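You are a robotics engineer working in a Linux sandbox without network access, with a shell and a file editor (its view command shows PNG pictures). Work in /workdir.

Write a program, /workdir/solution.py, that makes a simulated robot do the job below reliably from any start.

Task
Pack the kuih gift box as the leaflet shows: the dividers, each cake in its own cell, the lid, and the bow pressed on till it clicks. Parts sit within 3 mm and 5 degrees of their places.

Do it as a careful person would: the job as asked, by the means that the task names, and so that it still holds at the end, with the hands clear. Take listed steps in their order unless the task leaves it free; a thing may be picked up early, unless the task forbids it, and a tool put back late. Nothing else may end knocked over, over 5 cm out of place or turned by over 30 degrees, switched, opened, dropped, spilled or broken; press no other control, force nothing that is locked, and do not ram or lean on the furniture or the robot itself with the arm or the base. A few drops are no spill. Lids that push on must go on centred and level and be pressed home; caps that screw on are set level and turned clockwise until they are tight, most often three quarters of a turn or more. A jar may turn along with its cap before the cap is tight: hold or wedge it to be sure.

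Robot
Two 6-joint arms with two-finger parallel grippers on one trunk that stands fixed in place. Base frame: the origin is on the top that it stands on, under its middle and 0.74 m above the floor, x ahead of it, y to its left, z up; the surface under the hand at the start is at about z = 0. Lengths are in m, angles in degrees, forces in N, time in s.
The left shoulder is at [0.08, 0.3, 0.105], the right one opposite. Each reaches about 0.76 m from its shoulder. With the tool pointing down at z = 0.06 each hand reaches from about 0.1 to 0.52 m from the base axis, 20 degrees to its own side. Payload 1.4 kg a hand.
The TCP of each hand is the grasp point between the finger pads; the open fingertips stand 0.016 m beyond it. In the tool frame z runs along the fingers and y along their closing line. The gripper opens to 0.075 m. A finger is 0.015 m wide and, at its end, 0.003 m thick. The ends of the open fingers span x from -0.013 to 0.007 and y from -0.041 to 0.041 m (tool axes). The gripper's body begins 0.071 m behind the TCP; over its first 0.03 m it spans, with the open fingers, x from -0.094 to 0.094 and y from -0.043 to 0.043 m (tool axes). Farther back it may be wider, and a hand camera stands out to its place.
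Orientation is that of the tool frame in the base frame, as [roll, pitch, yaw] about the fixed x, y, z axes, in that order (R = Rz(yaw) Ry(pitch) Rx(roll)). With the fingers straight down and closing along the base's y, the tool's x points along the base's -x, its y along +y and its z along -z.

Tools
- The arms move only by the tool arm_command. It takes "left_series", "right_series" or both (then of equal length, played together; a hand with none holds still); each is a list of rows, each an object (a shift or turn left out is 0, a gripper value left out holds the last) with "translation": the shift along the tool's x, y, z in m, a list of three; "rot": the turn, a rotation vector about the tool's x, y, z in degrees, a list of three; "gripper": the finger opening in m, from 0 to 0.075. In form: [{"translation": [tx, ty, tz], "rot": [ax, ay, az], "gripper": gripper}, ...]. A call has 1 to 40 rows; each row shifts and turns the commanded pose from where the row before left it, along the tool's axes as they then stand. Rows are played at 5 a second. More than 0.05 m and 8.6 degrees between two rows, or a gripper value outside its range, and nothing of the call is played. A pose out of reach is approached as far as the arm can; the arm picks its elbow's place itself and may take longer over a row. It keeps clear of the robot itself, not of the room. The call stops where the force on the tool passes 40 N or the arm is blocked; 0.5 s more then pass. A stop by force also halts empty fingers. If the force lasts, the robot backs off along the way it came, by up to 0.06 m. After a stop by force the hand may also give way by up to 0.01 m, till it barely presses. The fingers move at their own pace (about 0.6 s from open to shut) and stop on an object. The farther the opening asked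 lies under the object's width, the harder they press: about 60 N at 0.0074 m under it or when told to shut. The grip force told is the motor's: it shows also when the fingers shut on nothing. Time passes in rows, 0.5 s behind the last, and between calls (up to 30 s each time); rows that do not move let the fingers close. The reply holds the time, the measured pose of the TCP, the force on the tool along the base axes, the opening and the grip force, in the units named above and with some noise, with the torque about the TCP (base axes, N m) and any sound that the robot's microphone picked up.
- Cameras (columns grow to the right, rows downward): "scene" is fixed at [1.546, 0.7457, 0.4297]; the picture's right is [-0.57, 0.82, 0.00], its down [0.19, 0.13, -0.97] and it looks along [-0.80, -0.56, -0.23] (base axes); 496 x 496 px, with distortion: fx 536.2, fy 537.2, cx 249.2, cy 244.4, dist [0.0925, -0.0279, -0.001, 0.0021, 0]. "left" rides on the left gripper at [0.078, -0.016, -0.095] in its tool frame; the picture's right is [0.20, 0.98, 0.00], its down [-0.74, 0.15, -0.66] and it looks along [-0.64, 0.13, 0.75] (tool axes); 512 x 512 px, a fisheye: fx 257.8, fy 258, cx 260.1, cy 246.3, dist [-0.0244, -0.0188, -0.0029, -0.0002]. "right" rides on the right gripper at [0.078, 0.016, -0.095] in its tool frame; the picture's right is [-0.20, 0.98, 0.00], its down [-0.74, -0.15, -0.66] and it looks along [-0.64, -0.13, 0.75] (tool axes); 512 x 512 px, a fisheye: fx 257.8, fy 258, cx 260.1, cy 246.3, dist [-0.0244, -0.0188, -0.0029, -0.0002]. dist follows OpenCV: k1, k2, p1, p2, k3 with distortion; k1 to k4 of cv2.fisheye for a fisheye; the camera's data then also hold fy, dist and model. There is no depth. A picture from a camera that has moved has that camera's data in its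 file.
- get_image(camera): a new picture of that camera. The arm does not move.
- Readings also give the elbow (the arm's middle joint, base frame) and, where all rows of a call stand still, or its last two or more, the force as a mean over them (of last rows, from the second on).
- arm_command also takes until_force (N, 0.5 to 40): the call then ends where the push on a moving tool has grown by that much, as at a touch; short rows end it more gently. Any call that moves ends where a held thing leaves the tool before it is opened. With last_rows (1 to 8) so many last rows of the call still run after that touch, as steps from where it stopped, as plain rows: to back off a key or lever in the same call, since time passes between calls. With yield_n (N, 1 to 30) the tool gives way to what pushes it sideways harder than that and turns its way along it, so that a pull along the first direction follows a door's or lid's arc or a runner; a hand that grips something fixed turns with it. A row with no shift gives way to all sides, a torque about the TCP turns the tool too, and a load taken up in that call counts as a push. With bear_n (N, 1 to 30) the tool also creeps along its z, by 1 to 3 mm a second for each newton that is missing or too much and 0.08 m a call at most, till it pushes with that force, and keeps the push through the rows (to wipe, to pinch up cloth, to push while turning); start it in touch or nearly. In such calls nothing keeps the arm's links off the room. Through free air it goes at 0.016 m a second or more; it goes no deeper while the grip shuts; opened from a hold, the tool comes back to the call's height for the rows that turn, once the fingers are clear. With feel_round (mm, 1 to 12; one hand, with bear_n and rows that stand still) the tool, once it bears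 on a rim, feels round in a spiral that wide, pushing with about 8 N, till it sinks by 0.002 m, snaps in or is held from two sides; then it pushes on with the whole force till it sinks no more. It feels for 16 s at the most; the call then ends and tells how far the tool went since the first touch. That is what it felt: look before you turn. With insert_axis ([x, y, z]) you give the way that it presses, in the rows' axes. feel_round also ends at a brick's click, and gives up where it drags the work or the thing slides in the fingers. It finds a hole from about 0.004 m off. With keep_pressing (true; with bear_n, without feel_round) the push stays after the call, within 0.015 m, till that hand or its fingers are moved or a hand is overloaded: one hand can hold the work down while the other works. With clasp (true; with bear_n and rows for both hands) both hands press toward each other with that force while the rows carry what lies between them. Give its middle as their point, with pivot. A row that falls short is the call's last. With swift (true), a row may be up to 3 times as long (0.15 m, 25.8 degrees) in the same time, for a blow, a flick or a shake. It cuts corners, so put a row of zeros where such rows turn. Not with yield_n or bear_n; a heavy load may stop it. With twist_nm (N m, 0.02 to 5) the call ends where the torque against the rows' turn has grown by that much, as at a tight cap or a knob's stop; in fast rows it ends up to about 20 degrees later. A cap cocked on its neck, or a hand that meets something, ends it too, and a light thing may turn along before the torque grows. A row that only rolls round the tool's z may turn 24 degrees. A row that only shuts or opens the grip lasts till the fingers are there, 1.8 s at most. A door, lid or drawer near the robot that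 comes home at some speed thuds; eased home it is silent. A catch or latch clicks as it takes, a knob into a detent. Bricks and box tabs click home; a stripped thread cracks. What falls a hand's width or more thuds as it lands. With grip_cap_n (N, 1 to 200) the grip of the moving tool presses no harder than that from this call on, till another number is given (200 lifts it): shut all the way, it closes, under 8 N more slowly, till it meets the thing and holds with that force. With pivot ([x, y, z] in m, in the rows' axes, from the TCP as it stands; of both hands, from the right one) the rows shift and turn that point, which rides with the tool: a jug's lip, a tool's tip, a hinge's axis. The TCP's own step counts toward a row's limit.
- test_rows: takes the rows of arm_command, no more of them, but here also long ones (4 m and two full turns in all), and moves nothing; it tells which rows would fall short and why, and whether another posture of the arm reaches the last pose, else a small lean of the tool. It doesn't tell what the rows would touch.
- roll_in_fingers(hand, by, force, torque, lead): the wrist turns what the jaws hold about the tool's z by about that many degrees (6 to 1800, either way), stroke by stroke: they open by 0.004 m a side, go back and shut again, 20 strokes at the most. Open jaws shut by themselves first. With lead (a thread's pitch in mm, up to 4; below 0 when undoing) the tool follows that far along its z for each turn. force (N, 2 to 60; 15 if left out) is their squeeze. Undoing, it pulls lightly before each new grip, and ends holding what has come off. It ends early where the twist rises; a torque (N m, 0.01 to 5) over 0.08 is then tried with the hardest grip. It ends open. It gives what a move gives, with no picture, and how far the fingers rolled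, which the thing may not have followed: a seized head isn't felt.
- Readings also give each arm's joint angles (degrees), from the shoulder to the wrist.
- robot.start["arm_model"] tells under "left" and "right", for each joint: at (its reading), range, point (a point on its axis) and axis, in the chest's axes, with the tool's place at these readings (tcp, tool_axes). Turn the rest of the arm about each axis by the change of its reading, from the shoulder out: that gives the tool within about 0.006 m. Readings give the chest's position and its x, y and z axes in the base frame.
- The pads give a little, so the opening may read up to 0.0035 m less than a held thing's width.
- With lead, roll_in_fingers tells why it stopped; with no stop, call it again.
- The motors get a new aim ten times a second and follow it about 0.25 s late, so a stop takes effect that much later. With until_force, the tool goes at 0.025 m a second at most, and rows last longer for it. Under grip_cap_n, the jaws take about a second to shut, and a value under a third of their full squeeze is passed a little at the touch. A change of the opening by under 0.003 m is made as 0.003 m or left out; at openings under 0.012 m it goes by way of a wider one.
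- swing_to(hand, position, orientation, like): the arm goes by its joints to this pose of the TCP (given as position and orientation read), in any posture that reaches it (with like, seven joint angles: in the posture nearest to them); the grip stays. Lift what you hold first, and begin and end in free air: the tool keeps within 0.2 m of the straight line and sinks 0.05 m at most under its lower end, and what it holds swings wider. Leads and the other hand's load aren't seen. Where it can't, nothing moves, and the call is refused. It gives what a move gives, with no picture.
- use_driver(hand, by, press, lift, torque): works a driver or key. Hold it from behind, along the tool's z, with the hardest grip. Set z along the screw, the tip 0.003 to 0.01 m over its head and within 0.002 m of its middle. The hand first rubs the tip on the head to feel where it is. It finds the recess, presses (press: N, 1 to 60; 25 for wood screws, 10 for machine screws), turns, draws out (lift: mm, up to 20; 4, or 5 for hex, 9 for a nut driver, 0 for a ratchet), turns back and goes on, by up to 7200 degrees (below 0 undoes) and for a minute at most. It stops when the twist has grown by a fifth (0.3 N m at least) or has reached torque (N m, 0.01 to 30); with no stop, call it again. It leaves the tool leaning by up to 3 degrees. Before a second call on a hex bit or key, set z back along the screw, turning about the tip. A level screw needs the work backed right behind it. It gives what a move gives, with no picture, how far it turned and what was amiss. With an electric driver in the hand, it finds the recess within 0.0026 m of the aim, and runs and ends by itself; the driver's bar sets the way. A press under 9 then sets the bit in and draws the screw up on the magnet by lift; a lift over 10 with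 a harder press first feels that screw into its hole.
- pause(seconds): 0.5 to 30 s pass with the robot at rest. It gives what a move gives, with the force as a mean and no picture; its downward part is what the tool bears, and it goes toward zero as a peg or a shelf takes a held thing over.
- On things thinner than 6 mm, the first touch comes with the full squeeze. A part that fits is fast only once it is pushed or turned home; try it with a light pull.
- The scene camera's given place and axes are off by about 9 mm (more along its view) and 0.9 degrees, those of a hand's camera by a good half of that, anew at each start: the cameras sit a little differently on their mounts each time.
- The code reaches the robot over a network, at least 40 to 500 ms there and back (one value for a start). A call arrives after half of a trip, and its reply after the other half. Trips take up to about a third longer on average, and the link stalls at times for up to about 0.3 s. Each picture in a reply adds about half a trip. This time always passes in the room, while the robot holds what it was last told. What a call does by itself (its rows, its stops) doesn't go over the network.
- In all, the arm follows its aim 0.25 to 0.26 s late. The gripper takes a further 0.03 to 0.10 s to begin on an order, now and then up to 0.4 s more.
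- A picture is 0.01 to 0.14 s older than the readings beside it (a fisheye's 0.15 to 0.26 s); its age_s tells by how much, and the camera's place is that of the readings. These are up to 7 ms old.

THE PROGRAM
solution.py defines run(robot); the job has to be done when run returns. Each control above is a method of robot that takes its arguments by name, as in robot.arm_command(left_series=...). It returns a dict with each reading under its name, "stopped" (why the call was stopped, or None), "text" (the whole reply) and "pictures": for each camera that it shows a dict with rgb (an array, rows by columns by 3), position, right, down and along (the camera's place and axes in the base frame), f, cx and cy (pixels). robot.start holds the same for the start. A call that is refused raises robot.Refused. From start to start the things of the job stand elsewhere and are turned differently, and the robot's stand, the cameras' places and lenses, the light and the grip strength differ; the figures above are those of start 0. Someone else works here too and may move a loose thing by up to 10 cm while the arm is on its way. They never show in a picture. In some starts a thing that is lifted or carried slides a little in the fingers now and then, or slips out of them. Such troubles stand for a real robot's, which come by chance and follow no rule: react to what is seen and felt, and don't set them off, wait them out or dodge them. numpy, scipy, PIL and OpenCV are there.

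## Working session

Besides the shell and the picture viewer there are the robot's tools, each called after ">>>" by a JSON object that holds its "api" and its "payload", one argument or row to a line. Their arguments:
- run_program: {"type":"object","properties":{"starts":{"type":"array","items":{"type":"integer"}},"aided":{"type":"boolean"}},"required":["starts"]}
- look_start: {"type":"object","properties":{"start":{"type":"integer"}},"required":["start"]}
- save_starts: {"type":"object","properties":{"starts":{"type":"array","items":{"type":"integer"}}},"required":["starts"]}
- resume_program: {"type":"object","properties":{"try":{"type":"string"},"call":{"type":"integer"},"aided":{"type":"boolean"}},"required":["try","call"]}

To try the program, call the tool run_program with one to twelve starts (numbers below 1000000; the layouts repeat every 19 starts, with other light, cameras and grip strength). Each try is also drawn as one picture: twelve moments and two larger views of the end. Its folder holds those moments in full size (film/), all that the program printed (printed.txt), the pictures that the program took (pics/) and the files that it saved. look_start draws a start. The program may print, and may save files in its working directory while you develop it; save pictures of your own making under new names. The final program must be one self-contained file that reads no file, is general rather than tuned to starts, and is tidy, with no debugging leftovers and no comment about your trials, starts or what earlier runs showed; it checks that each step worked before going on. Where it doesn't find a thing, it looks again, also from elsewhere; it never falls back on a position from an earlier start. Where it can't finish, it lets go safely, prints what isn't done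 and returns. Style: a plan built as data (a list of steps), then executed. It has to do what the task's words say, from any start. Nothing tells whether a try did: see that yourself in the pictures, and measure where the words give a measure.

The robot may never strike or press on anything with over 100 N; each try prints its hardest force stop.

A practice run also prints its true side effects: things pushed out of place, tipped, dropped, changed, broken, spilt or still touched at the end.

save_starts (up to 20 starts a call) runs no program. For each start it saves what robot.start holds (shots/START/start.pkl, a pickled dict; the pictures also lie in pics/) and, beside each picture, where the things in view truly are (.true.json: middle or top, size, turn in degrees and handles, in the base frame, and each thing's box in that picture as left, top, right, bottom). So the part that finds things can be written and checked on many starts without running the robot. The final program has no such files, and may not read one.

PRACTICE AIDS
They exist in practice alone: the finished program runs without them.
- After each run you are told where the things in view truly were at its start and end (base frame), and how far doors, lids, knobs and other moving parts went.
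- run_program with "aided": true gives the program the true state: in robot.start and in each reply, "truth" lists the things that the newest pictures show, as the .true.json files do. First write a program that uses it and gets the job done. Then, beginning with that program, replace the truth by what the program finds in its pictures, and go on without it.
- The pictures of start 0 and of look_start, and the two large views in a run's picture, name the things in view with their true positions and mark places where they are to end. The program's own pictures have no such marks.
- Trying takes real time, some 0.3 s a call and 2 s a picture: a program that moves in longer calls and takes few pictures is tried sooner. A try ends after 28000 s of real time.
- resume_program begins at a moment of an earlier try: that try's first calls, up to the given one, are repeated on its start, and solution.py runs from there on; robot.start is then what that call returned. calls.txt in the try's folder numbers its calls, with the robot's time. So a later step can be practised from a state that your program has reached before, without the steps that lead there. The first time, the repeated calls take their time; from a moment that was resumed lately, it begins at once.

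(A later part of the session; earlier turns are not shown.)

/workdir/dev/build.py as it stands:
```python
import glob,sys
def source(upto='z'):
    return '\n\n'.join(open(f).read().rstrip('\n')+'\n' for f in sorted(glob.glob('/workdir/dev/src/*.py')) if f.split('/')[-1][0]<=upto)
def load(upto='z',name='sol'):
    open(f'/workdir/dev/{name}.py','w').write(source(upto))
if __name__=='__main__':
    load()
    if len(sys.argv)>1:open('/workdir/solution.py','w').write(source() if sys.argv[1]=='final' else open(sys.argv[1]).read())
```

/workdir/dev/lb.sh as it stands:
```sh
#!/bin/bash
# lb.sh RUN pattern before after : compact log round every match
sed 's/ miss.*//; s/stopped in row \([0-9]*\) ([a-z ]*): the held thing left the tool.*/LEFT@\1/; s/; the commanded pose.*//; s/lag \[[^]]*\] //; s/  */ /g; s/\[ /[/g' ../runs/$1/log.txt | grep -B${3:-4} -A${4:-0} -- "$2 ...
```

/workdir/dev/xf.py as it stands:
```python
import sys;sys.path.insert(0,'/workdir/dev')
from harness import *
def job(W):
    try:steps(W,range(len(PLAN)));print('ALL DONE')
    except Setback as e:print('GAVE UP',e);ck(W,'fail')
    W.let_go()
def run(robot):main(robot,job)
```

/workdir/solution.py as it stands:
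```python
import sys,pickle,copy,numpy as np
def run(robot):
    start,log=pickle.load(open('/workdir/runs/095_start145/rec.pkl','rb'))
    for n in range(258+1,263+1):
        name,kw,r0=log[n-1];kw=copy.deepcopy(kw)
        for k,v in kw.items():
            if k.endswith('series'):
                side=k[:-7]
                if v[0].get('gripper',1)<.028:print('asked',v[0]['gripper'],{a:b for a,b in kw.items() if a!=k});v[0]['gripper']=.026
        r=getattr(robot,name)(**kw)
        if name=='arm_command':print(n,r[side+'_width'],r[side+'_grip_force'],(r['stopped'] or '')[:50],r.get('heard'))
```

```bash
cd /workdir/dev; cat src/i_ways.py
```

```text
# ---------------------------------------------------------------- choosing grips

def pinch(x, low, tilt):
    """The tool in a thing's axes, its pads at x and its lowest point at low (mm), tilted by so many degrees."""
    rise = (9 if tilt > 0 else 1) * np.sin(tilt * DEG) + 8 * np.cos(tilt * DEG)
    return shift(x * MM, 0, (low + rise) * MM) @ leaning(tilt) @ shift(2 * MM, 0, -6 * MM)


def fingertip(tilt):
    """The tool, tilted by so many degrees, with its shut fingertips at the origin."""
    return leaning(tilt) @ shift(-np.minimum(3 + np.asarray(tilt) / 3, 6.5) * MM, 0, -14.5 * MM)


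def side_tip(tilt, roll):
    """The tool, tilted, splayed and rolled onto either side, with its lower fingertip at the origin."""
    return leaning(tilt) @ about(2, roll * np.pi / 2) @ shift(-3 * MM, roll * (SPLAY / 2 + 2.7 * MM), -14 * MM)


def dipped(grasp, height, along, dip):
    """A divider in this grip on its way into its place: raised, moved ahead, and its far end dipped (degrees)."""
    ahead = -np.sign(grasp[..., 0, 0])
    far_end = shift(ahead * LENGTH / 2)
    return shift(ahead * along, 0, height - FLOOR) @ far_end @ about(1, ahead * dip * DEG) @ inv(far_end)


@contextlib.contextmanager
def supposing(places):
    """Lets things stand elsewhere, each on what it stands on now, for the length of a thought."""
    known = {thing: thing.local for thing in places}
    try:
        for thing in places:
            thing.local = places[thing]
        yield
    finally:
        for thing in places:
            thing.local = known[thing]


def shares(parts):
    """Weights for these parts by which each family counts the same."""
    families = [part.family for part in parts]
    return np.array([1 / families.count(family) / len(set(families)) for family in families])


class Hold:
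    """The ways to grip a kind of thing: variants (tool pose, cost), each in all turns of the thing's symmetry.

    The fingers open by spare beyond its width, and never shut farther on a soft thing than it gives (mm).
    """

    def __init__(self, turns, variants, width, spare, force, give=None):
        poses, costs = zip(*variants)
        self.turns = about(2, np.arange(turns) * 2 * np.pi / turns)[:, None]
        self.grasps = self.turns @ np.array(poses)
        self.costs, self.width, self.spare, self.force = np.array(costs), width * MM, spare * MM, force
        self.shut = (width - give) * MM if give else 0


def upright(low, tilts, cost=0):
    return [(pinch(0, low, tilt), cost + ((tilt - 12) / 30) ** 2) for tilt in tilts]


CAKE_TILTS = (-8, 2, 12, 20, 28, 35, 42)
DIVIDER = Hold(2, [(pinch(x, 12.5, tilt), (tilt / 50) ** 4 + max(-x - 50 + tilt / 3, 0) ** 2 / 1500)
                   for x in (-77, -70, -62, -54, -46, -8) for tilt in (0, 10, 20, 28, 35, 41, 46, 50, 53, 55)]
               + [(pinch(12, 12.5, tilt), .5 + abs(tilt) / 40) for tilt in (-20, -10, 0, 10)]
               + [(pinch(-83, 12.5, tilt), (tilt / 50) ** 4 + .5) for tilt in (46, 50, 53, 56, 59)], 3, 14, 200)
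HOLDS = {
    'yellow divider': DIVIDER,
    'white divider': DIVIDER,
    **{tint + ' cake': Hold(4, upright(6, CAKE_TILTS) + upright(13, CAKE_TILTS, 1.5), 32, 18.4, 1, 4.9)
       for tint in ('pink', 'yellow', 'blue', 'green')},
    'red cake': Hold(24, upright(4.5, CAKE_TILTS), 34, 18.7, 1, 4.9),
    'lid': Hold(4, [(about(2, turn * DEG) @ pose, cost) for turn in range(0, 90, 15)
                    for pose, cost in upright(21.5, (0, 10, 18, 25, 32, 38, 44))], 15.6, 22, 200),
    'bow': Hold(24, upright(13, CAKE_TILTS), 45, 17, 4, 13.5),
    'box': Hold(4, [(shift(0, 91.5 * MM) @ about(2, turn) @ pinch(x, 23, tilt), (tilt / 45) ** 2 + abs(x) / 150)
                    for turn in (0, np.pi) for x in (-59, 0, 59) for tilt in (0, 12, 24, 36, 46)], 3, 18, 30),
}
RUN_UP = 7.3 * MM       # gentle fingers shut 3 mm at a time: from this far off their third step takes a soft thing
PICK_LIFTS = ((0, 0), (.012, .003), (.028, .028))       # up and back along the tool: at the thing, above it, hovering
PUT_LIFTS = ((0, 0), (.05, 0))
DRAW = 55 * MM                                          # how far a divider may be drawn out and still stand in its slot
BRUSH = -2 * MM                                         # the room that will do at a pinch: a finger brushes a wall
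DIP = 4.5
SPLAY = 50 * MM
LID_BEARINGS = square(78, 16, 3)                        # where a fingertip may bear on the lid to slide it (mm)
FOOTPRINTS = dict(box=(92, 92), lid=(96, 96), rack=(89, 60))      # half their sides (mm)


def footing(plan, thing, poses):
    """The least room round a flat thing at each pose."""
    points = np.array(brick(*np.linspace(-1, 1, 13) * np.c_[list(FOOTPRINTS[thing.kind])], [0]))
    return View.sample(plan, World.cells(apply(poses, points * MM))).min(-1)


class Slides:
    """The poses to which a flat thing can be slid over a floor plan, and how long the way to each is."""

    def __init__(self, thing, plan, turns=0):
        nodes = np.moveaxis(np.mgrid[-35:36, -35:36, -turns:turns + 1], 0, -1)
        self.nodes, self.start, self.pitch = nodes.reshape(-1, 3), thing.pose, np.array([.012, .012, 7.5 * DEG])
        home, room = len(self.nodes) // 2, np.full(len(self.nodes), -1.)
        poses = self.poses(self.nodes)
        roomy = View.sample(plan, World.cells(poses[:, :3, 3])) > min(FOOTPRINTS[thing.kind]) * MM - .015
        roomy[home] = True
        room[roomy] = footing(plan, thing, poses[roomy])
        free = np.flatnonzero(room >= min(room[home] - MM, 5 * MM))
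        a, b = free[cKDTree(self.nodes[free]).query_pairs(1.8, output_type='ndarray').T]
        tight = 5 * np.exp(-(room[a] + room[b]) / .015) + 120 * np.exp(-(room[a] + room[b]) / .006)
        weights = norm((self.nodes[a] - self.nodes[b]) * self.pitch * [1, 1, .15]) * (1 + tight)
        self.lengths, self.before = dijkstra(csr_matrix((weights, (a, b)), room.shape * 2), False, home, True)
        self.goals = np.flatnonzero(np.isfinite(self.lengths))

    def poses(self, nodes):
        x, y, turn = (nodes * self.pitch).T
        return shift(x, y) @ self.start @ about(2, turn)

    def path(self, goal):
        """The poses on the way to a goal, smoothed."""
        way = [goal]
        while self.before[way[0]] >= 0:
            way.insert(0, self.before[way[0]])
        nodes = self.nodes[np.pad(way, 2, 'edge')]
        return self.poses((nodes[:-2] + nodes[1:-1] + nodes[2:]) / 3)


@dataclass
class Way:
    """One way to put a part in: the arm, the thing, the tool in the thing's axes and the thing's place in the box."""
    cost: float
    arm: Arm
    thing: Thing
    grasp: np.ndarray
    place: np.ndarray


@dataclass
class Haul:
    """One way to slide a thing: the fingers' opening, its poses and the tool's, and where things stand after it."""
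    arm: Arm
    thing: Thing
    opening: float
    path: np.ndarray
    poses: np.ndarray
    after: dict

    @property
    def grasp(self):
        return inv(self.path[0]) @ self.poses[0]

    def sweep(self):
        """Balls that fill the room that it takes."""
        hand = self.arm.balls(self.arm.joints_for(np.r_[self.poses, raised(self.poses, *PICK_LIFTS[-1])]), self.opening)
        return np.concatenate([*hand, *carry(self.path, self.thing.bulk.balls)])


class Planner(Mover):
    """Weighs the grips by reach and by room."""

    def __init__(self, robot):
        super().__init__(robot)
        self.packed, self.clicked, self.setbacks, self.drift = {}, False, 0, np.zeros(2)

    def penned(self, thing):
        """Whether this is a cake in a cell of the box, where the fingers have little room."""
        return thing.family == 'cake' and self.level(thing.kind, thing.pose) == FLOOR

    def gape(self, thing):
        """How far the fingers open to take a thing."""
        hold = HOLDS[thing.kind]
        return hold.width + (RUN_UP if self.penned(thing) else hold.spare)

    def efforts(self, arm, poses, lifts, opening=None, but=(), least=MM):
        """The cost of having the tool at each pose and above it; room counts if an opening is given."""
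        q = arm.joints_for(np.array([raised(poses, *lift) for lift in lifts]))
        cost = arm.strain(q).max(0)
        able = np.isfinite(cost)
        if opening is not None and able.any():
            room = self.room(arm, q[:, able], opening, but, alone=True).min(0)
            cost[able] += np.where(room > least, 3 * MM / np.maximum(room - least + MM, MM), np.inf)
        return cost

    def grasps(self, thing):
        """The tool's possible poses in a thing's axes, by turn and variant; a held thing has but one variant."""
        hold = HOLDS[thing.kind]
        return hold.turns @ inv(thing.local) if self.holder(thing) else hold.grasps

    def picks(self, arm, thing, but=()):
        hold = HOLDS[thing.kind]
        if self.holder(thing):
            return np.where((np.arange(len(hold.turns))[:, None] == 0) & (arm.held is thing), 0, np.inf)
        under = [self.rack] * ('divider' in thing.kind) + [self.tray] * ('cake' in thing.kind)
        poses, least = thing.pose @ hold.grasps, BRUSH if self.penned(thing) and self.setbacks else MM
        return hold.costs + self.efforts(arm, poses, PICK_LIFTS, self.gape(thing), (thing, *under, *but), least)

    def puts(self, arm, part, boxes, but=None):
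        places, grasps = (boxes @ part.place)[..., None, None, :, :], self.grasps(self.spares(part)[0])
        opening = but and HOLDS[part.kind].width + 5 * MM
        if part.family != 'divider':
            return self.efforts(arm, places @ grasps, PUT_LIFTS, opening, but)
        elbow = arm.joints_for(places @ dipped(grasps, .032, .002, DIP) @ grasps)[..., 2] / DEG
        stretch = np.where(elbow > 8, 4 * np.exp((8 - elbow) / 6), np.inf)
        return self.efforts(arm, raised(places @ grasps, .008), PUT_LIFTS, opening, but) + stretch

    def spares(self, part):
        """The things that may serve as a part: the one that was taken for it, or else those not yet packed."""
        if part in self.packed:
            return [self.packed[part]]
        return [thing for thing in self.found(*self.packed.values()) if thing.kind == part.kind]

    def way(self, part, things=None):
        """The best way to put a part in with the box where it stands, or None."""
        best, grasps = None, self.grasps(self.spares(part)[0])
        for arm, thing in itertools.product(self.arms, things or self.spares(part)):
            picks = self.picks(arm, thing)
            if np.isfinite(picks).any():
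                puts = self.puts(arm, part, self.box.pose, (thing,))
                costs = picks.min(0) + puts.min(0) + .3 * norm(arm.pose[:3, 3] - thing.pose[:3, 3])
                k = (costs + self.dice.random(len(costs)) * max(self.setbacks - 1, 0)).argmin()
                if costs[k] < (best.cost if best else np.inf):
                    grasp = grasps[picks[:, k].argmin(), k]
                    best = Way(costs[k], arm, thing, grasp, part.place @ grasps[puts[:, k].argmin(), k] @ inv(grasp))
        return best

    def righting(self, cake):
        """The best arm, grasp and tool pose to stand a tumbled cake on the table, as nearly upright as it goes."""
        aside, depths = np.array(brick((0, -2, 2), (0, 5, 10), [0])).T[:2]
        pads, tilts, choices = shift(2 * MM, aside * MM, -(6 + depths) * MM), np.arange(-30, 57, 4), []
        rolled = shift(z=cake.shape.middle[2]) @ about(1, np.arange(0, 360, 8) * DEG)
        grasps = (HOLDS[cake.kind].turns[:, None] @ rolled[:, None] @ pads).reshape(-1, len(depths), 4, 4)
        spots = GRID[::5, ::5][self.floor_plan(cake)[::5, ::5] > .045]
        slants = 12 * (1 - (leaning(tilts) @ inv(grasps[:, :1]))[..., 2, 2])
        for arm in self.arms:
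            picks = self.efforts(arm, cake.pose @ grasps, PICK_LIFTS, self.gape(cake), [cake], BRUSH)
            picks += np.where((cake.pose @ grasps)[..., 2, 0] < .53, depths / 10 + abs(aside) / 5, np.inf)
            headings = np.arctan2(*(spots - arm.chain.base[:2]).T[::-1])
            tools = flat(*spots.T, headings, .016)[:, None] @ leaning(tilts)
            puts = self.efforts(arm, tools @ pads[0], PUT_LIFTS, self.gape(cake), [cake])
            puts += 3 * norm(spots - cake.pose[:2, 3])[:, None]
            costs = picks.min(1)[:, None] + slants + puts.min(0)
            k, tilt = np.unravel_index(costs.argmin(), costs.shape)
            grasp, tool = grasps[k, picks[k].argmin()], tools[puts[:, tilt].argmin(), tilt] @ pads[picks[k].argmin()]
            lowest = apply(tool @ inv(grasp), np.concatenate(cake.shape.corners))[:, 2].min()
            choices.append((costs.min(), arm, grasp, raised(tool, MM - lowest)))
        cost, *best = min(choices, key=lambda choice: choice[0])
        if np.isinf(cost):
            raise Setback(f'there is no way to take up the fallen {cake.kind}')
        return best

    def drag(self, thing, path, *but):
        """The best haul that leads a thing along a path in a grip, or None; things in but are no obstacle."""
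        grasps, gape, choices = HOLDS[thing.kind].grasps.reshape(-1, 4, 4), self.gape(thing), []
        for arm in (arm for arm in self.arms if arm.held is None):
            cost = self.picks(arm, thing, but).ravel() + arm.strain(arm.joints_for(path[:, None] @ grasps)).max(0)
            choices += [(cost[k], arm, path @ grasps[k]) for k in np.argsort(cost)[:8] if np.isfinite(cost[k])]
        for _, arm, poses in sorted(choices, key=lambda choice: choice[0]):
            q = arm.joints_for(np.r_[poses, [raised(poses[-1], *PICK_LIFTS[-1])]])
            riding = thing, thing.parent, *self.contents(thing, thing.parent or thing)
            room = self.room(arm, q, gape, (*riding, *but), alone=True)
            if np.isfinite(arm.strain(q)).all() and room.min() > (6 * MM if thing is self.box else MM):
                return Haul(arm, thing, gape, path, poses, {thing: path[-1]})

    def beyond(self, points, reach):
        """How far past a reach each point lies from the arm that is nearer to it."""
        return np.maximum(np.min([norm((points - arm.chain.base)[..., :2]) for arm in self.arms], 0) - reach, 0)

    def too_far(self, dividers):
        """How much nearer a divider at each pose has to come for an easy grip; told by where the wrist would be."""
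        return self.beyond(apply(dividers, [(-.205, 0, 0), (.205, 0, 0)]), .472).min(-1)

    def swing(self, but):
        """The rack's pose that has its dividers best in reach; it stays so near its place that it may be left there."""
        rack, plan = self.rack, self.floor_plan(self.rack, *but)
        aside, turn = np.array(brick(np.linspace(-.03, .03, 7), np.linspace(-22, 22, 9) * DEG, [0])).T[:2]
        poses = np.r_[[rack.pose], (rack.pose if rack.home is None else rack.home) @ flat(0, aside, turn)]
        worst = self.too_far(poses[:, None] @ np.array([divider.local for divider in self.contents(rack)])).max(-1)
        fuss = np.array([apart(rack.pose, pose) @ [.1, .02] for pose in poses]) + .01 * (np.arange(len(poses)) > 0)
        rooms = footing(plan, rack, poses)
        costs = np.maximum(worst - DRAW + .015, 0) + fuss
        return poses[np.where(rooms >= min(rooms[0], 4 * MM), costs, np.inf).argmin()]

    def drawn_out(self, divider, rack):
        """Where a divider is best drawn to along its slot, with the rack at this pose."""
        start = rack @ divider.local
        lack = self.too_far(start)
        ends = start @ shift(np.array([-1, 1]) * min(lack + .01, DRAW) - divider.local[0, 3])
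        end = ends[self.too_far(ends).argmin()]
        return start if lack < .02 or self.too_far(end) > lack - .012 else end

    def tugs(self, *but):
        """The hauls that bring far dividers within reach along their slots; the first also swings the rack."""
        rack, hauls, after, marks = self.rack, [], {}, np.linspace(0, 1, 6)
        goal = self.swing(but) if self.contents(rack) else None
        for divider in sorted(self.contents(rack), key=lambda divider: self.too_far(divider.pose)):
            with supposing(after):
                end = self.drawn_out(divider, goal)
                swung = between(rack.pose, goal, marks) @ divider.local
                path = np.r_[swung, between(swung[-1], end, marks[1:])]
                haul = apart(divider.pose, end) @ [1, .1] > .01 and self.drag(divider, path, *but)
            if haul:
                haul.after = {rack: goal, divider: inv(goal) @ end}
                hauls, after = hauls + [haul], after | haul.after
        return hauls

    def touches(self, but):
        """For each arm: the tool poses with a fingertip on the lid, their costs and their sides of its middle."""
        spots, touches = apply(self.lid.pose, np.array(LID_BEARINGS) * MM), []
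        tilts, yaws = np.arange(30, 73, 6), np.arange(-30, 31, 10)[:, None, None]
        for arm, roll in itertools.product(self.arms, (-1, 1)):
            headings = np.arctan2(*(spots - arm.chain.base).T[1::-1]) + yaws * DEG
            poses = (frame(spots) @ about(2, headings) @ side_tip(tilts, roll)[:, None]).reshape(-1, 4, 4)
            costs = self.efforts(arm, raised(poses, 6 * MM), PICK_LIFTS, SPLAY, but) + poses[:, 2, 2] / 3
            sides, able = np.resize(unit((spots - self.lid.pose[:3, 3])[:, :2]), (len(poses), 2)), costs < 1.8
            touches += [(arm, poses[able], costs[able], sides[able])] * int(able.any())
        return touches

    def rub(self, touches, path, *but):
        """The best haul that draws the lid along a path, trailing behind a fingertip; or None."""
        moves, but, least, best = path @ inv(path[0]), (self.lid, *but), 3.5, None
        for arm, starts, efforts, sides in touches:
            askew = 4 * (1 - sides @ unit(moves[-1, :2, 3]))
            some = np.argsort(efforts + askew + self.efforts(arm, moves[-1] @ starts, PICK_LIFTS))[:40]
            poses = moves[:, None] @ starts[some]
            efforts = np.maximum(efforts[some], self.efforts(arm, poses[-1], PICK_LIFTS, SPLAY, but))
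            efforts += askew[some] + self.efforts(arm, poses[::3], PICK_LIFTS[:1], SPLAY, but).max(0)
            if efforts.min() < least:
                least = efforts.min()
                best = Haul(arm, self.lid, SPLAY, path, poses[:, efforts.argmin()], {self.lid: path[-1]})
        return best

    def lid_lack(self, poses):
        """How much nearer the lid has to come for an easy grip on its stud."""
        return self.beyond(poses[..., :3, 3], .6)

    def lid_haul(self, *but):
        """The best haul that brings the lid within reach or nearer to it, or None; things in but are no obstacle."""
        but = [*but, *self.contents(*but)]
        slides, touches = Slides(self.lid, self.floor_plan(self.lid, *but)), self.touches(but)
        goals = slides.poses(slides.nodes[slides.goals])
        costs = self.lid_lack(goals) + .1 * slides.lengths[slides.goals]
        for _ in range(40):
            k = costs.argmin()
            if costs[k] > self.lid_lack(self.lid.pose) - .01:
                return None
            haul = self.rub(touches, slides.path(slides.goals[k]), *but)
            if haul:
                return haul
            costs[norm((goals - goals[k])[:, :3, 3]) < .02] = np.inf

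    def poke(self, point):
        """The best arm and tool pose to press on a point from above."""
        tilts, choices = np.arange(0, 50, 5), []
        for arm in self.arms:
            poses = frame(point) @ about(2, np.arctan2(*(point - arm.chain.base)[1::-1])) @ fingertip(tilts)
            costs = self.efforts(arm, poses, ((-.01, 0), (.04, 0))) + tilts / 30 + norm(arm.pose[:3, 3] - point)
            choices.append((costs.min(), arm, poses[costs.argmin()]))
        return min(choices, key=lambda choice: choice[0])[1:]

    def ease(self, parts):
        """What these parts cost on average with the box where it stands; it weighs most that the first can go in."""
        costs = [[way.cost if way else 20 for way in (self.way(part, [thing]) for thing in self.spares(part))]
                 for part in parts]
        return shares(parts) @ [np.mean(each) for each in costs] + 40 * (min(costs[0]) >= 20)

    def guess_ease(self, parts, poses):
        """The same for the box at each of many poses, going by the reach alone."""
        total = np.zeros(len(poses))
        for part, share in zip(parts, shares(parts)):
            costs = np.full((len(self.spares(part)), len(poses)), 20.)
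            for arm in self.arms:
                picks = np.array([self.picks(arm, thing, (self.box,)).min(0) for thing in self.spares(part)])
                if np.isfinite(picks).any():
                    costs = np.minimum(costs, (picks[:, None] + self.puts(arm, part, poses).min(1)).min(-1))
            total += share * costs.mean(0)
        return total

    def stand(self, parts, hauls=()):
        """The haul to a better stand for the box, clear of other hauls, and the turn of its axes there; or None."""
        box, after = self.box, {thing: place for haul in hauls for thing, place in haul.after.items()}
        swept = np.concatenate([haul.sweep() for haul in hauls] + [[(0, 0, 9, 0)]])
        with supposing(after):
            now = self.ease(parts) if box.bulk.gap(box.pose, swept) > 5 * MM else np.inf
        if now < 2:
            return None
        slides = Slides(box, self.floor_plan(box), 12)
        column, row, turn = slides.nodes[slides.goals].T
        goals = slides.goals[((column + row) % 2 == 0) & (turn % 2 == 0)]
        goals = goals[footing(self.floor_plan(box, balls=swept), box, slides.poses(slides.nodes[goals])) > .011]
        labels = np.array([0] if self.contents(box) else [0, np.pi / 2])
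        goals, labels = np.repeat(goals, len(labels)), np.tile(labels, len(goals))
        poses, fuss = slides.poses(slides.nodes[goals]) @ about(2, labels), .5 + slides.lengths[goals] * .7
        with supposing(after):
            rough = fuss + self.guess_ease(parts, poses)
        best = None
        for tried in range(60):
            if not rough.min(initial=np.inf) < now - .1 or best and tried > 14:
                break
            k = rough.argmin()
            alike = (norm((poses - poses[k])[:, :3, 3]) < .03) & (abs(wrap(yaw_of(poses) - yaw_of(poses[k]))) < .3)
            rough[alike] = np.inf
            with supposing(after | {box: poses[k]}):
                cost = self.ease(parts) + fuss[k]
            drag = cost < now and self.drag(box, slides.path(goals[k]))
            if drag:
                now, best = cost, (drag, labels[k])
        return best
```

```bash
cd /workdir/dev; python3 build.py xf.py; cp -r src src_099
```

```text
(no output)
```

>>> {"api": "run_program", "payload": {
  "starts": [151,152,153,154,155,156,157,158],
  "aided": true
}}

```text
start 151: the program ran to its end; ended at 714 s after 439 calls; force stops 0; side effects: none; picture: runs/099_start151/film.png
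truly, at the start (base frame, m): gift box middle [0.323, 0.225, 0.019], turned -36.0 degrees; yellow divider middle [0.49, 0.395, 0.017], turned -148.0 degrees; yellow divider middle [0.507, 0.367, 0.017], turned -148.0 degrees; white divider middle [0.524, 0.34, 0.017], turned -148.0 degrees; white divider middle [0.54, 0.313, 0.017], turned -148.0 degrees; yellow tapioca cake middle [0.247, -0.076, 0.018], turned -136.0 degrees; pink layer cake middle [0.241, 0.017, 0.018], turned -129.0 degrees; blue rice cake middle [0.204, -0.126, 0.018], turned -133.0 degrees; green rice cake middle [0.291, -0.026, 0.018], turned -126.0 degrees; red bean cake middle [0.154, -0.082, 0.017], turned -130.0 degrees; green rice cake middle [0.341, -0.07, 0.018], turned -134.0 degrees; blue rice cake middle [0.254, -0.169, 0.018], turned -127.0 degrees; pink layer cake middle [0.198, -0.033, 0.018], turned -131.0 degrees; yellow tapioca cake middle [0.297, -0.12, 0.018], turned -135.0 degrees; clear lid middle [0.745, 0.211, 0.016], turned 37.0 degrees; ribbon bow middle [0.447, 0.097, 0.018], turned -18.0 degrees
truly, at the end (base frame, m): gift box middle [0.324, 0.225, 0.019], turned -36.0 degrees; yellow divider middle [0.349, 0.207, 0.017], turned -126.0 degrees; yellow divider middle [0.3, 0.243, 0.017], turned -126.0 degrees; white divider middle [0.306, 0.2, 0.017], turned 144.0 degrees; white divider middle [0.342, 0.249, 0.017], turned 144.0 degrees; yellow tapioca cake middle [0.337, 0.14, 0.02], turned -126.0 degrees; pink layer cake middle [0.372, 0.189, 0.02], turned -126.0 degrees; blue rice cake middle [0.409, 0.238, 0.02], turned -36.0 degrees; green rice cake middle [0.287, 0.176, 0.02], turned -36.0 degrees; red bean cake middle [0.324, 0.226, 0.019], turned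 -50.0 degrees; green rice cake middle [0.36, 0.275, 0.02], turned -36.0 degrees; blue rice cake middle [0.238, 0.212, 0.02], turned -36.0 degrees; pink layer cake middle [0.275, 0.262, 0.02], turned -36.0 degrees; yellow tapioca cake middle [0.31, 0.31, 0.02], turned -126.0 degrees; clear lid middle [0.325, 0.225, 0.042], turned 54.0 degrees; ribbon bow middle [0.325, 0.225, 0.061], turned -19.0 degrees
Setback: the hand was stopped
ALL DONE
SCORE 15 parts, worst pc 1.4 mm, yd 0 deg | 0.3 0.7 0.3 0.7 0.5 0.5 1.4 1.2 0.5 0.9 1.2 0.7 1.0 1.0 1.0
real 832s cpu 94s looks 121 calls 438

start 152: the program ran to its end; ended at 773 s after 457 calls; force stops 0; side effects: none; picture: runs/099_start152/film.png
truly, at the start (base frame, m): gift box middle [0.498, -0.01, 0.019], turned 57.0 degrees; yellow divider middle [0.761, 0.117, 0.017], turned 171.0 degrees; yellow divider middle [0.756, 0.085, 0.017], turned 171.0 degrees; white divider middle [0.751, 0.054, 0.017], turned 171.0 degrees; white divider middle [0.747, 0.022, 0.017], turned 171.0 degrees; yellow tapioca cake middle [0.202, 0.043, 0.018], turned 179.0 degrees; pink layer cake middle [0.263, 0.113, 0.018], turned -174.0 degrees; blue rice cake middle [0.136, 0.038, 0.018], turned -178.0 degrees; green rice cake middle [0.268, 0.048, 0.018], turned -171.0 degrees; red bean cake middle [0.131, 0.104, 0.017], turned -175.0 degrees; green rice cake middle [0.272, -0.018, 0.018], turned -179.0 degrees; blue rice cake middle [0.141, -0.028, 0.018], turned -172.0 degrees; pink layer cake middle [0.197, 0.109, 0.018], turned -176.0 degrees; yellow tapioca cake middle [0.207, -0.023, 0.018], turned -180.0 degrees; clear lid middle [0.78, -0.131, 0.016], turned -177.0 degrees; ribbon bow middle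 [0.137, -0.168, 0.018], turned -165.0 degrees
truly, at the end (base frame, m): gift box middle [0.454, -0.039, 0.019], turned 87.0 degrees; yellow divider middle [0.452, -0.07, 0.017], turned 177.0 degrees; yellow divider middle [0.456, -0.009, 0.017], turned 177.0 degrees; white divider middle [0.424, -0.038, 0.017], turned 87.0 degrees; white divider middle [0.484, -0.042, 0.017], turned 87.0 degrees; yellow tapioca cake middle [0.519, 0.018, 0.02], turned -93.0 degrees; pink layer cake middle [0.458, 0.021, 0.02], turned 177.0 degrees; blue rice cake middle [0.396, 0.024, 0.02], turned -4.0 degrees; green rice cake middle [0.515, -0.043, 0.02], turned 87.0 degrees; red bean cake middle [0.454, -0.04, 0.019], turned 171.0 degrees; green rice cake middle [0.393, -0.036, 0.02], turned 87.0 degrees; blue rice cake middle [0.512, -0.104, 0.02], turned 87.0 degrees; pink layer cake middle [0.45, -0.1, 0.02], turned 177.0 degrees; yellow tapioca cake middle [0.389, -0.096, 0.02], turned 87.0 degrees; clear lid middle [0.455, -0.039, 0.042], turned 177.0 degrees; ribbon bow middle [0.455, -0.039, 0.061], turned -159.0 degrees
ALL DONE
SCORE 15 parts, worst wd 1.5 mm, bc 1 deg | 0.7 0.6 0.8 1.5 1.1 1.1 1.2 0.8 1.1 0.9 0.8 0.2 1.0 1.0 1.0
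real 903s cpu 101s looks 132 calls 456

start 153: the program ran to its end; ended at 630 s after 380 calls; force stops 0; side effects: none; picture: runs/099_start153/film.png
truly, at the start (base frame, m): gift box middle [0.291, 0.213, 0.019], turned -133.0 degrees; yellow divider middle [0.416, 0.408, 0.017], turned -132.0 degrees; yellow divider middle [0.44, 0.386, 0.017], turned -132.0 degrees; white divider middle [0.464, 0.365, 0.017], turned -132.0 degrees; white divider middle [0.488, 0.344, 0.017], turned -132.0 degrees; yellow tapioca cake middle [0.199, -0.057, 0.018], turned -138.0 degrees; pink layer cake middle [0.196, 0.036, 0.018], turned -131.0 degrees; blue rice cake middle [0.154, -0.105, 0.018], turned -135.0 degrees; green rice cake middle [0.244, -0.009, 0.018], turned -128.0 degrees; red bean cake middle [0.106, -0.06, 0.017], turned -132.0 degrees; green rice cake middle [0.292, -0.054, 0.018], turned -136.0 degrees; blue rice cake middle [0.201, -0.15, 0.018], turned -129.0 degrees; pink layer cake middle [0.151, -0.012, 0.018], turned -133.0 degrees; yellow tapioca cake middle [0.247, -0.102, 0.018], turned -137.0 degrees; clear lid middle [0.626, 0.262, 0.016], turned -121.0 degrees; ribbon bow middle [0.404, 0.067, 0.018], turned -86.0 degrees
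truly, at the end (base frame, m): gift box middle [0.292, 0.213, 0.019], turned -133.0 degrees; yellow divider middle [0.314, 0.192, 0.017], turned -133.0 degrees; yellow divider middle [0.269, 0.234, 0.017], turned -133.0 degrees; white divider middle [0.271, 0.19, 0.017], turned 138.0 degrees; white divider middle [0.312, 0.235, 0.017], turned 138.0 degrees; yellow tapioca cake middle [0.294, 0.128, 0.02], turned -133.0 degrees; pink layer cake middle [0.335, 0.172, 0.02], turned -133.0 degrees; blue rice cake middle [0.377, 0.218, 0.02], turned -42.0 degrees; green rice cake middle [0.25, 0.168, 0.02], turned -43.0 degrees; red bean cake middle [0.291, 0.213, 0.019], turned -102.0 degrees; green rice cake middle [0.332, 0.258, 0.02], turned -42.0 degrees; blue rice cake middle [0.206, 0.21, 0.02], turned 47.0 degrees; pink layer cake middle [0.246, 0.255, 0.02], turned 137.0 degrees; yellow tapioca cake middle [0.287, 0.299, 0.02], turned -133.0 degrees; clear lid middle [0.293, 0.213, 0.042], turned -133.0 degrees; ribbon bow middle [0.293, 0.213, 0.061], turned -75.0 degrees
Setback: the hand was stopped
ALL DONE
SCORE 15 parts, worst bc 2.3 mm, wd 1 deg | 0.4 0.7 0.7 0.9 1.6 2.0 1.7 1.4 2.3 0.2 0.6 1.6 1.0 1.0 1.0
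real 741s cpu 77s looks 112 calls 379

start 154: the program ran to its end; ended at 795 s after 420 calls; force stops 0; side effects: none; picture: runs/099_start154/film.png
truly, at the start (base frame, m): gift box middle [0.315, -0.266, 0.019], turned -40.0 degrees; yellow divider middle [0.115, -0.179, 0.017], turned -11.0 degrees; yellow divider middle [0.121, -0.148, 0.017], turned -11.0 degrees; white divider middle [0.127, -0.117, 0.017], turned -11.0 degrees; white divider middle [0.133, -0.085, 0.017], turned -11.0 degrees; yellow tapioca cake middle [0.552, -0.418, 0.018], turned -82.0 degrees; pink layer cake middle [0.473, -0.369, 0.018], turned -75.0 degrees; blue rice cake middle [0.567, -0.482, 0.018], turned -79.0 degrees; green rice cake middle [0.537, -0.354, 0.018], turned -72.0 degrees; red bean cake middle [0.503, -0.497, 0.017], turned -76.0 degrees; green rice cake middle [0.601, -0.339, 0.018], turned -80.0 degrees; blue rice cake middle [0.632, -0.467, 0.018], turned -73.0 degrees; pink layer cake middle [0.488, -0.433, 0.018], turned -77.0 degrees; yellow tapioca cake middle [0.617, -0.403, 0.018], turned -81.0 degrees; clear lid middle [0.317, 0.087, 0.016], turned 71.0 degrees; ribbon bow middle [0.456, -0.083, 0.018], turned 63.0 degrees
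truly, at the end (base frame, m): gift box middle [0.316, -0.265, 0.019], turned -40.0 degrees; yellow divider middle [0.336, -0.241, 0.017], turned -40.0 degrees; yellow divider middle [0.297, -0.288, 0.017], turned -40.0 degrees; white divider middle [0.293, -0.245, 0.017], turned 51.0 degrees; white divider middle [0.34, -0.284, 0.017], turned -130.0 degrees; yellow tapioca cake middle [0.23, -0.273, 0.02], turned -40.0 degrees; pink layer cake middle [0.355, -0.218, 0.02], turned -39.0 degrees; blue rice cake middle [0.324, -0.35, 0.02], turned -129.0 degrees; green rice cake middle [0.269, -0.226, 0.02], turned -129.0 degrees; red bean cake middle [0.316, -0.265, 0.019], turned -10.0 degrees; green rice cake middle [0.363, -0.303, 0.02], turned -129.0 degrees; blue rice cake middle [0.307, -0.178, 0.02], turned -39.0 degrees; pink layer cake middle [0.276, -0.313, 0.02], turned 51.0 degrees; yellow tapioca cake middle [0.401, -0.257, 0.02], turned -39.0 degrees; clear lid middle [0.317, -0.265, 0.042], turned 50.0 degrees; ribbon bow middle [0.317, -0.265, 0.061], turned 37.0 degrees
RESURVEY [np.float64(0.8), np.float64(0.84)] [-1.3  1.1  3.1] [ 0.5 -0.8 -0.8]
RESURVEY [np.float64(0.76), np.float64(0.71)] [-1.2  1.3  3.4] [ 0.7 -0.8 -0.1]
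ALL DONE
SCORE 15 parts, worst bc 1.8 mm, wd 1 deg | 0.7 0.7 0.5 0.9 0.5 1.1 0.3 1.5 1.1 1.8 0.3 1.2 0.0 1.0 1.0
real 912s cpu 105s looks 131 calls 419

start 155: the program ran to its end; ended at 1026 s after 601 calls; force stops 0; side effects: none; picture: runs/099_start155/film.png
truly, at the start (base frame, m): gift box middle [0.501, 0.19, 0.019], turned 25.0 degrees; yellow divider middle [0.781, 0.166, 0.017], turned 157.0 degrees; yellow divider middle [0.769, 0.137, 0.017], turned 157.0 degrees; white divider middle [0.756, 0.108, 0.017], turned 157.0 degrees; white divider middle [0.744, 0.078, 0.017], turned 157.0 degrees; yellow tapioca cake middle [0.206, -0.059, 0.018], turned 162.0 degrees; pink layer cake middle [0.285, -0.009, 0.018], turned 169.0 degrees; blue rice cake middle [0.142, -0.045, 0.018], turned 165.0 degrees; green rice cake middle [0.271, -0.074, 0.018], turned 172.0 degrees; red bean cake middle [0.156, 0.02, 0.017], turned 168.0 degrees; green rice cake middle [0.256, -0.138, 0.018], turned 164.0 degrees; blue rice cake middle [0.127, -0.109, 0.018], turned 171.0 degrees; pink layer cake middle [0.221, 0.005, 0.018], turned 167.0 degrees; yellow tapioca cake middle [0.192, -0.123, 0.018], turned 163.0 degrees; clear lid middle [0.763, -0.149, 0.016], turned 166.0 degrees; ribbon bow middle [0.555, -0.15, 0.018], turned 71.0 degrees
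truly, at the end (base frame, m): gift box middle [0.27, 0.172, 0.019], turned 84.0 degrees; yellow divider middle [0.267, 0.141, 0.017], turned 174.0 degrees; yellow divider middle [0.273, 0.202, 0.017], turned 174.0 degrees; white divider middle [0.3, 0.169, 0.017], turned -96.0 degrees; white divider middle [0.239, 0.175, 0.017], turned -96.0 degrees; yellow tapioca cake middle [0.336, 0.226, 0.02], turned -96.0 degrees; pink layer cake middle [0.263, 0.112, 0.02], turned 174.0 degrees; blue rice cake middle [0.215, 0.238, 0.02], turned 174.0 degrees; green rice cake middle [0.33, 0.165, 0.02], turned -96.0 degrees; red bean cake middle [0.27, 0.172, 0.019], turned -170.0 degrees; green rice cake middle [0.208, 0.177, 0.02], turned -96.0 degrees; blue rice cake middle [0.325, 0.105, 0.02], turned -6.0 degrees; pink layer cake middle [0.275, 0.233, 0.02], turned 174.0 degrees; yellow tapioca cake middle [0.202, 0.116, 0.02], turned 174.0 degrees; clear lid middle [0.271, 0.173, 0.042], turned 174.0 degrees; ribbon bow middle [0.271, 0.173, 0.061], turned 114.0 degrees
Setback: the blue cake does not sit right
Setback: the bow is caught on its way down
Setback: the bow is caught on its way down
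ALL DONE
SCORE 15 parts, worst yc 2.0 mm, yd 0 deg | 0.7 0.4 0.4 0.7 1.1 2.0 0.9 1.4 1.3 0.7 0.9 1.9 0.0 1.4 1.4
real 1221s cpu 163s looks 164 calls 600

start 156: the program ran to its end; ended at 932 s after 487 calls; force stops 0; side effects: none; picture: runs/099_start156/film.png
truly, at the start (base frame, m): gift box middle [0.51, 0.034, 0.019], turned -16.0 degrees; yellow divider middle [0.769, 0.122, 0.017], turned 162.0 degrees; yellow divider middle [0.759, 0.092, 0.017], turned 162.0 degrees; white divider middle [0.75, 0.061, 0.017], turned 162.0 degrees; white divider middle [0.74, 0.031, 0.017], turned 162.0 degrees; yellow tapioca cake middle [0.218, 0.068, 0.018], turned 175.0 degrees; pink layer cake middle [0.284, 0.134, 0.018], turned -178.0 degrees; blue rice cake middle [0.152, 0.067, 0.018], turned 178.0 degrees; green rice cake middle [0.284, 0.068, 0.018], turned -175.0 degrees; red bean cake middle [0.152, 0.133, 0.017], turned -179.0 degrees; green rice cake middle [0.285, 0.002, 0.018], turned 177.0 degrees; blue rice cake middle [0.153, 0.001, 0.018], turned -176.0 degrees; pink layer cake middle [0.218, 0.134, 0.018], turned -180.0 degrees; yellow tapioca cake middle [0.219, 0.002, 0.018], turned 176.0 degrees; clear lid middle [0.793, -0.146, 0.016], turned -80.0 degrees; ribbon bow middle [0.292, -0.202, 0.018], turned 3.0 degrees
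truly, at the end (base frame, m): gift box middle [0.453, 0.059, 0.019], turned 0.0 degrees; yellow divider middle [0.453, 0.089, 0.017], turned 180.0 degrees; yellow divider middle [0.453, 0.028, 0.017], turned 180.0 degrees; white divider middle [0.422, 0.059, 0.017], turned 90.0 degrees; white divider middle [0.483, 0.058, 0.017], turned 90.0 degrees; yellow tapioca cake middle [0.513, 0.12, 0.02], turned -90.0 degrees; pink layer cake middle [0.453, 0.119, 0.02], turned 90.0 degrees; blue rice cake middle [0.514, -0.002, 0.02], turned 90.0 degrees; green rice cake middle [0.392, 0.059, 0.02], turned -90.0 degrees; red bean cake middle [0.453, 0.059, 0.019], turned 174.0 degrees; green rice cake middle [0.513, 0.06, 0.02], turned -90.0 degrees; blue rice cake middle [0.392, 0.12, 0.02], turned -90.0 degrees; pink layer cake middle [0.453, -0.002, 0.02], turned 180.0 degrees; yellow tapioca cake middle [0.392, -0.002, 0.02], turned 90.0 degrees; clear lid middle [0.454, 0.06, 0.042], turned -90.0 degrees; ribbon bow middle [0.454, 0.06, 0.061], turned 45.0 degrees
RESURVEY [np.float64(0.72), np.float64(0.8)] [-1.4  1.6 -2.1] [-3.   1.  -5.5]
ALL DONE
SCORE 15 parts, worst cl 1.4 mm, yd 0 deg | 0.5 0.5 0.5 1.1 1.0 0.0 1.0 0.0 0.0 0.0 0.0 1.4 0.0 1.4 1.4
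real 1081s cpu 140s looks 144 calls 486

start 157: the program ran to its end; ended at 866 s after 489 calls; force stops 0; side effects: none; picture: runs/099_start157/film.png
truly, at the start (base frame, m): gift box middle [0.453, 0.124, 0.019], turned 80.0 degrees; yellow divider middle [0.716, 0.062, 0.017], turned 167.0 degrees; yellow divider middle [0.708, 0.031, 0.017], turned 167.0 degrees; white divider middle [0.701, 0.0, 0.017], turned 167.0 degrees; white divider middle [0.693, -0.032, 0.017], turned 167.0 degrees; yellow tapioca cake middle [0.177, 0.004, 0.018], turned 174.0 degrees; pink layer cake middle [0.245, 0.068, 0.018], turned -179.0 degrees; blue rice cake middle [0.111, 0.005, 0.018], turned 177.0 degrees; green rice cake middle [0.243, 0.002, 0.018], turned -176.0 degrees; red bean cake middle [0.113, 0.071, 0.017], turned 180.0 degrees; green rice cake middle [0.241, -0.064, 0.018], turned 176.0 degrees; blue rice cake middle [0.109, -0.061, 0.018], turned -177.0 degrees; pink layer cake middle [0.179, 0.07, 0.018], turned 179.0 degrees; yellow tapioca cake middle [0.175, -0.062, 0.018], turned 175.0 degrees; clear lid middle [0.705, -0.203, 0.016], turned 168.0 degrees; ribbon bow middle [0.242, -0.168, 0.018], turned 123.0 degrees
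truly, at the end (base frame, m): gift box middle [0.371, 0.226, 0.019], turned 124.0 degrees; yellow divider middle [0.397, 0.243, 0.017], turned 124.0 degrees; yellow divider middle [0.346, 0.209, 0.017], turned 124.0 degrees; white divider middle [0.389, 0.201, 0.017], turned -146.0 degrees; white divider middle [0.354, 0.251, 0.017], turned -146.0 degrees; yellow tapioca cake middle [0.455, 0.21, 0.02], turned -146.0 degrees; pink layer cake middle [0.421, 0.261, 0.02], turned -56.0 degrees; blue rice cake middle [0.355, 0.14, 0.02], turned 34.0 degrees; green rice cake middle [0.405, 0.176, 0.02], turned -146.0 degrees; red bean cake middle [0.37, 0.225, 0.019], turned 178.0 degrees; green rice cake middle [0.337, 0.277, 0.02], turned -146.0 degrees; blue rice cake middle [0.388, 0.311, 0.02], turned 124.0 degrees; pink layer cake middle [0.32, 0.192, 0.02], turned -56.0 degrees; yellow tapioca cake middle [0.286, 0.243, 0.02], turned -146.0 degrees; clear lid middle [0.372, 0.227, 0.042], turned -146.0 degrees; ribbon bow middle [0.372, 0.227, 0.061], turned 178.0 degrees
Setback: the red cake does not sit right
ALL DONE
SCORE 15 parts, worst rc 1.4 mm, yd 0 deg | 0.7 0.3 1.0 0.3 0.8 0.6 1.1 0.4 1.4 0.6 0.6 0.4 1.4 1.4 1.4
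real 998s cpu 101s looks 139 calls 488

start 158: the program ran to its end; ended at 813 s after 445 calls; force stops 0; side effects: none; picture: runs/099_start158/film.png
truly, at the start (base frame, m): gift box middle [0.563, -0.124, 0.019], turned -177.0 degrees; yellow divider middle [0.692, 0.124, 0.017], turned 172.0 degrees; yellow divider middle [0.688, 0.093, 0.017], turned 172.0 degrees; white divider middle [0.683, 0.061, 0.017], turned 172.0 degrees; white divider middle [0.678, 0.029, 0.017], turned 172.0 degrees; yellow tapioca cake middle [0.261, 0.004, 0.018], turned 160.0 degrees; pink layer cake middle [0.341, 0.051, 0.018], turned 167.0 degrees; blue rice cake middle [0.197, 0.021, 0.018], turned 163.0 degrees; green rice cake middle [0.324, -0.013, 0.018], turned 170.0 degrees; red bean cake middle [0.214, 0.085, 0.017], turned 166.0 degrees; green rice cake middle [0.307, -0.077, 0.018], turned 162.0 degrees; blue rice cake middle [0.18, -0.043, 0.018], turned 169.0 degrees; pink layer cake middle [0.278, 0.068, 0.018], turned 165.0 degrees; yellow tapioca cake middle [0.244, -0.06, 0.018], turned 161.0 degrees; clear lid middle [0.818, -0.207, 0.016], turned -146.0 degrees; ribbon bow middle [0.4, -0.191, 0.018], turned -79.0 degrees
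truly, at the end (base frame, m): gift box middle [0.362, 0.208, 0.019], turned 167.0 degrees; yellow divider middle [0.392, 0.201, 0.017], turned 77.0 degrees; yellow divider middle [0.333, 0.214, 0.017], turned 77.0 degrees; white divider middle [0.356, 0.178, 0.017], turned 167.0 degrees; white divider middle [0.369, 0.238, 0.017], turned 167.0 degrees; yellow tapioca cake middle [0.408, 0.134, 0.02], turned 167.0 degrees; pink layer cake middle [0.302, 0.221, 0.02], turned 167.0 degrees; blue rice cake middle [0.437, 0.253, 0.02], turned -103.0 degrees; green rice cake middle [0.348, 0.149, 0.02], turned 77.0 degrees; red bean cake middle [0.362, 0.208, 0.019], turned 167.0 degrees; green rice cake middle [0.375, 0.267, 0.02], turned -103.0 degrees; blue rice cake middle [0.289, 0.162, 0.02], turned -103.0 degrees; pink layer cake middle [0.422, 0.194, 0.02], turned 167.0 degrees; yellow tapioca cake middle [0.316, 0.28, 0.02], turned 167.0 degrees; clear lid middle [0.364, 0.208, 0.042], turned -103.0 degrees; ribbon bow middle [0.364, 0.208, 0.061], turned -35.0 degrees
RESURVEY [np.float64(0.88), np.float64(0.79)] [ 0.9  0.3 -2.6] [ 1.4  0.5 -2.7]
Setback: the green cake is not where it was
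ALL DONE
SCORE 15 parts, worst cl 2.0 mm, yd 0 deg | 0.3 1.1 0.9 0.3 0.9 1.2 0.9 0.6 2.0 0.3 0.5 0.8 0.0 2.0 2.0
real 950s cpu 125s looks 132 calls 444
```

```bash
cd /workdir/dev; for s in 151 153; do ./lb.sh 099_start$s "SETBACK" 7 5 | cut -c1-260; echo; done
```

```text
 212 t349 l 7 p [143.1 -69.5 38.9] F [0.9 -1.3 1.8] w52.7 g0.0 
look 64 left rc:86,93/206/3283/103 
 214 t351 l 4 p [141.8 -70.9 24.5] F [0.2 0.2 1.5] w52.7 g0.0 
 215 t352 l 3 p [141.6 -70.3 24.1] F [0.9 -1.6 0.6] w52.7 g0.1 
 216 t354 l 2 p [142. -69.8 23.4] F [-0.8 1.7 -0.2] w41.7 g0.0 
 217 t356 l 5 p [142.1 -70.2 23.3] F [-0.6 1.5 -0. ] w31.8 g1.1 
 218 t358 l 8 p [141.8 -69.9 71.1] F [0.1 -1.3 -1. ] w28.1 g0.0 LEFT@8
SETBACK the hand was stopped
 219 t359 l 4 p [141.8 -69.8 70.8] F [-0.1 0.2 0.2] w28.1 g0.1 
 220 t361 l 4 p [163.4 -57.4 121.4] F [-0.9 1.2 -1.9] w28.1 g0.1 
look 65 left rc:100,100/94/1573/100 | [140.3 -72.5 17.8] t0 y1 m0.95
 222 t365 l 7 p [162.9 -41.8 103.9] F [1.7 -3.6 1. ] w28.1 g0.0 
look 66 left rc:99,97/96/1812/101 | [140.4 -72.1 18.5] t0 y1 m0.95

 342 t572 l 3 p [402. 72. 28.9] F [0.5 -0.2 0.3] w61.8 g0.1 
 343 t573 l 3 p [401.5 71.8 28.6] F [2.2 -1.6 -0.3] w61.8 g0.0 
 344 t574 l 3 p [400.2 72.1 30.1] F [2.5 -1.7 -0.7] w61.8 g0.0 
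 345 t575 l 3 p [400.2 72.3 29.6] F [-2.3 1.6 -0.1] w61.8 g0.0 
 346 t576 l 2 p [400.6 72.4 29.8] F [-2.3 1.6 -0.6] w51.8 g0.1 
 347 t578 l 5 p [400.9 72.4 29.8] F [0. -0.1 0.3] w35.2 g2.9 
 348 t580 l 8 p [401.3 72.1 54.3] F [-0.5 0.3 0. ] w31.4 g6.0 LEFT@5
SETBACK the hand was stopped
 349 t581 l 4 p [401.2 72. 54.4] F [-0.1 0. -0.2] w31.4 g5.9 
 350 t584 l 8 p [401.7 72.8 103.6] F [-0.6 -1.2 -0.6] w31.4 g5.9 
WAY bow left 0.2 tilt 20 at [3.3 -0. 30. ]
 351 t587 l 12 p [290.6 218.2 124.7] F [2. -1.3 1.3] w31.4 g5.8 
look 107 left bow:82,97/150/3061/113 lid:93,96/1428/3807/138 inhand [7.2 0.1 28.8 177.3 0. -30.7]
```

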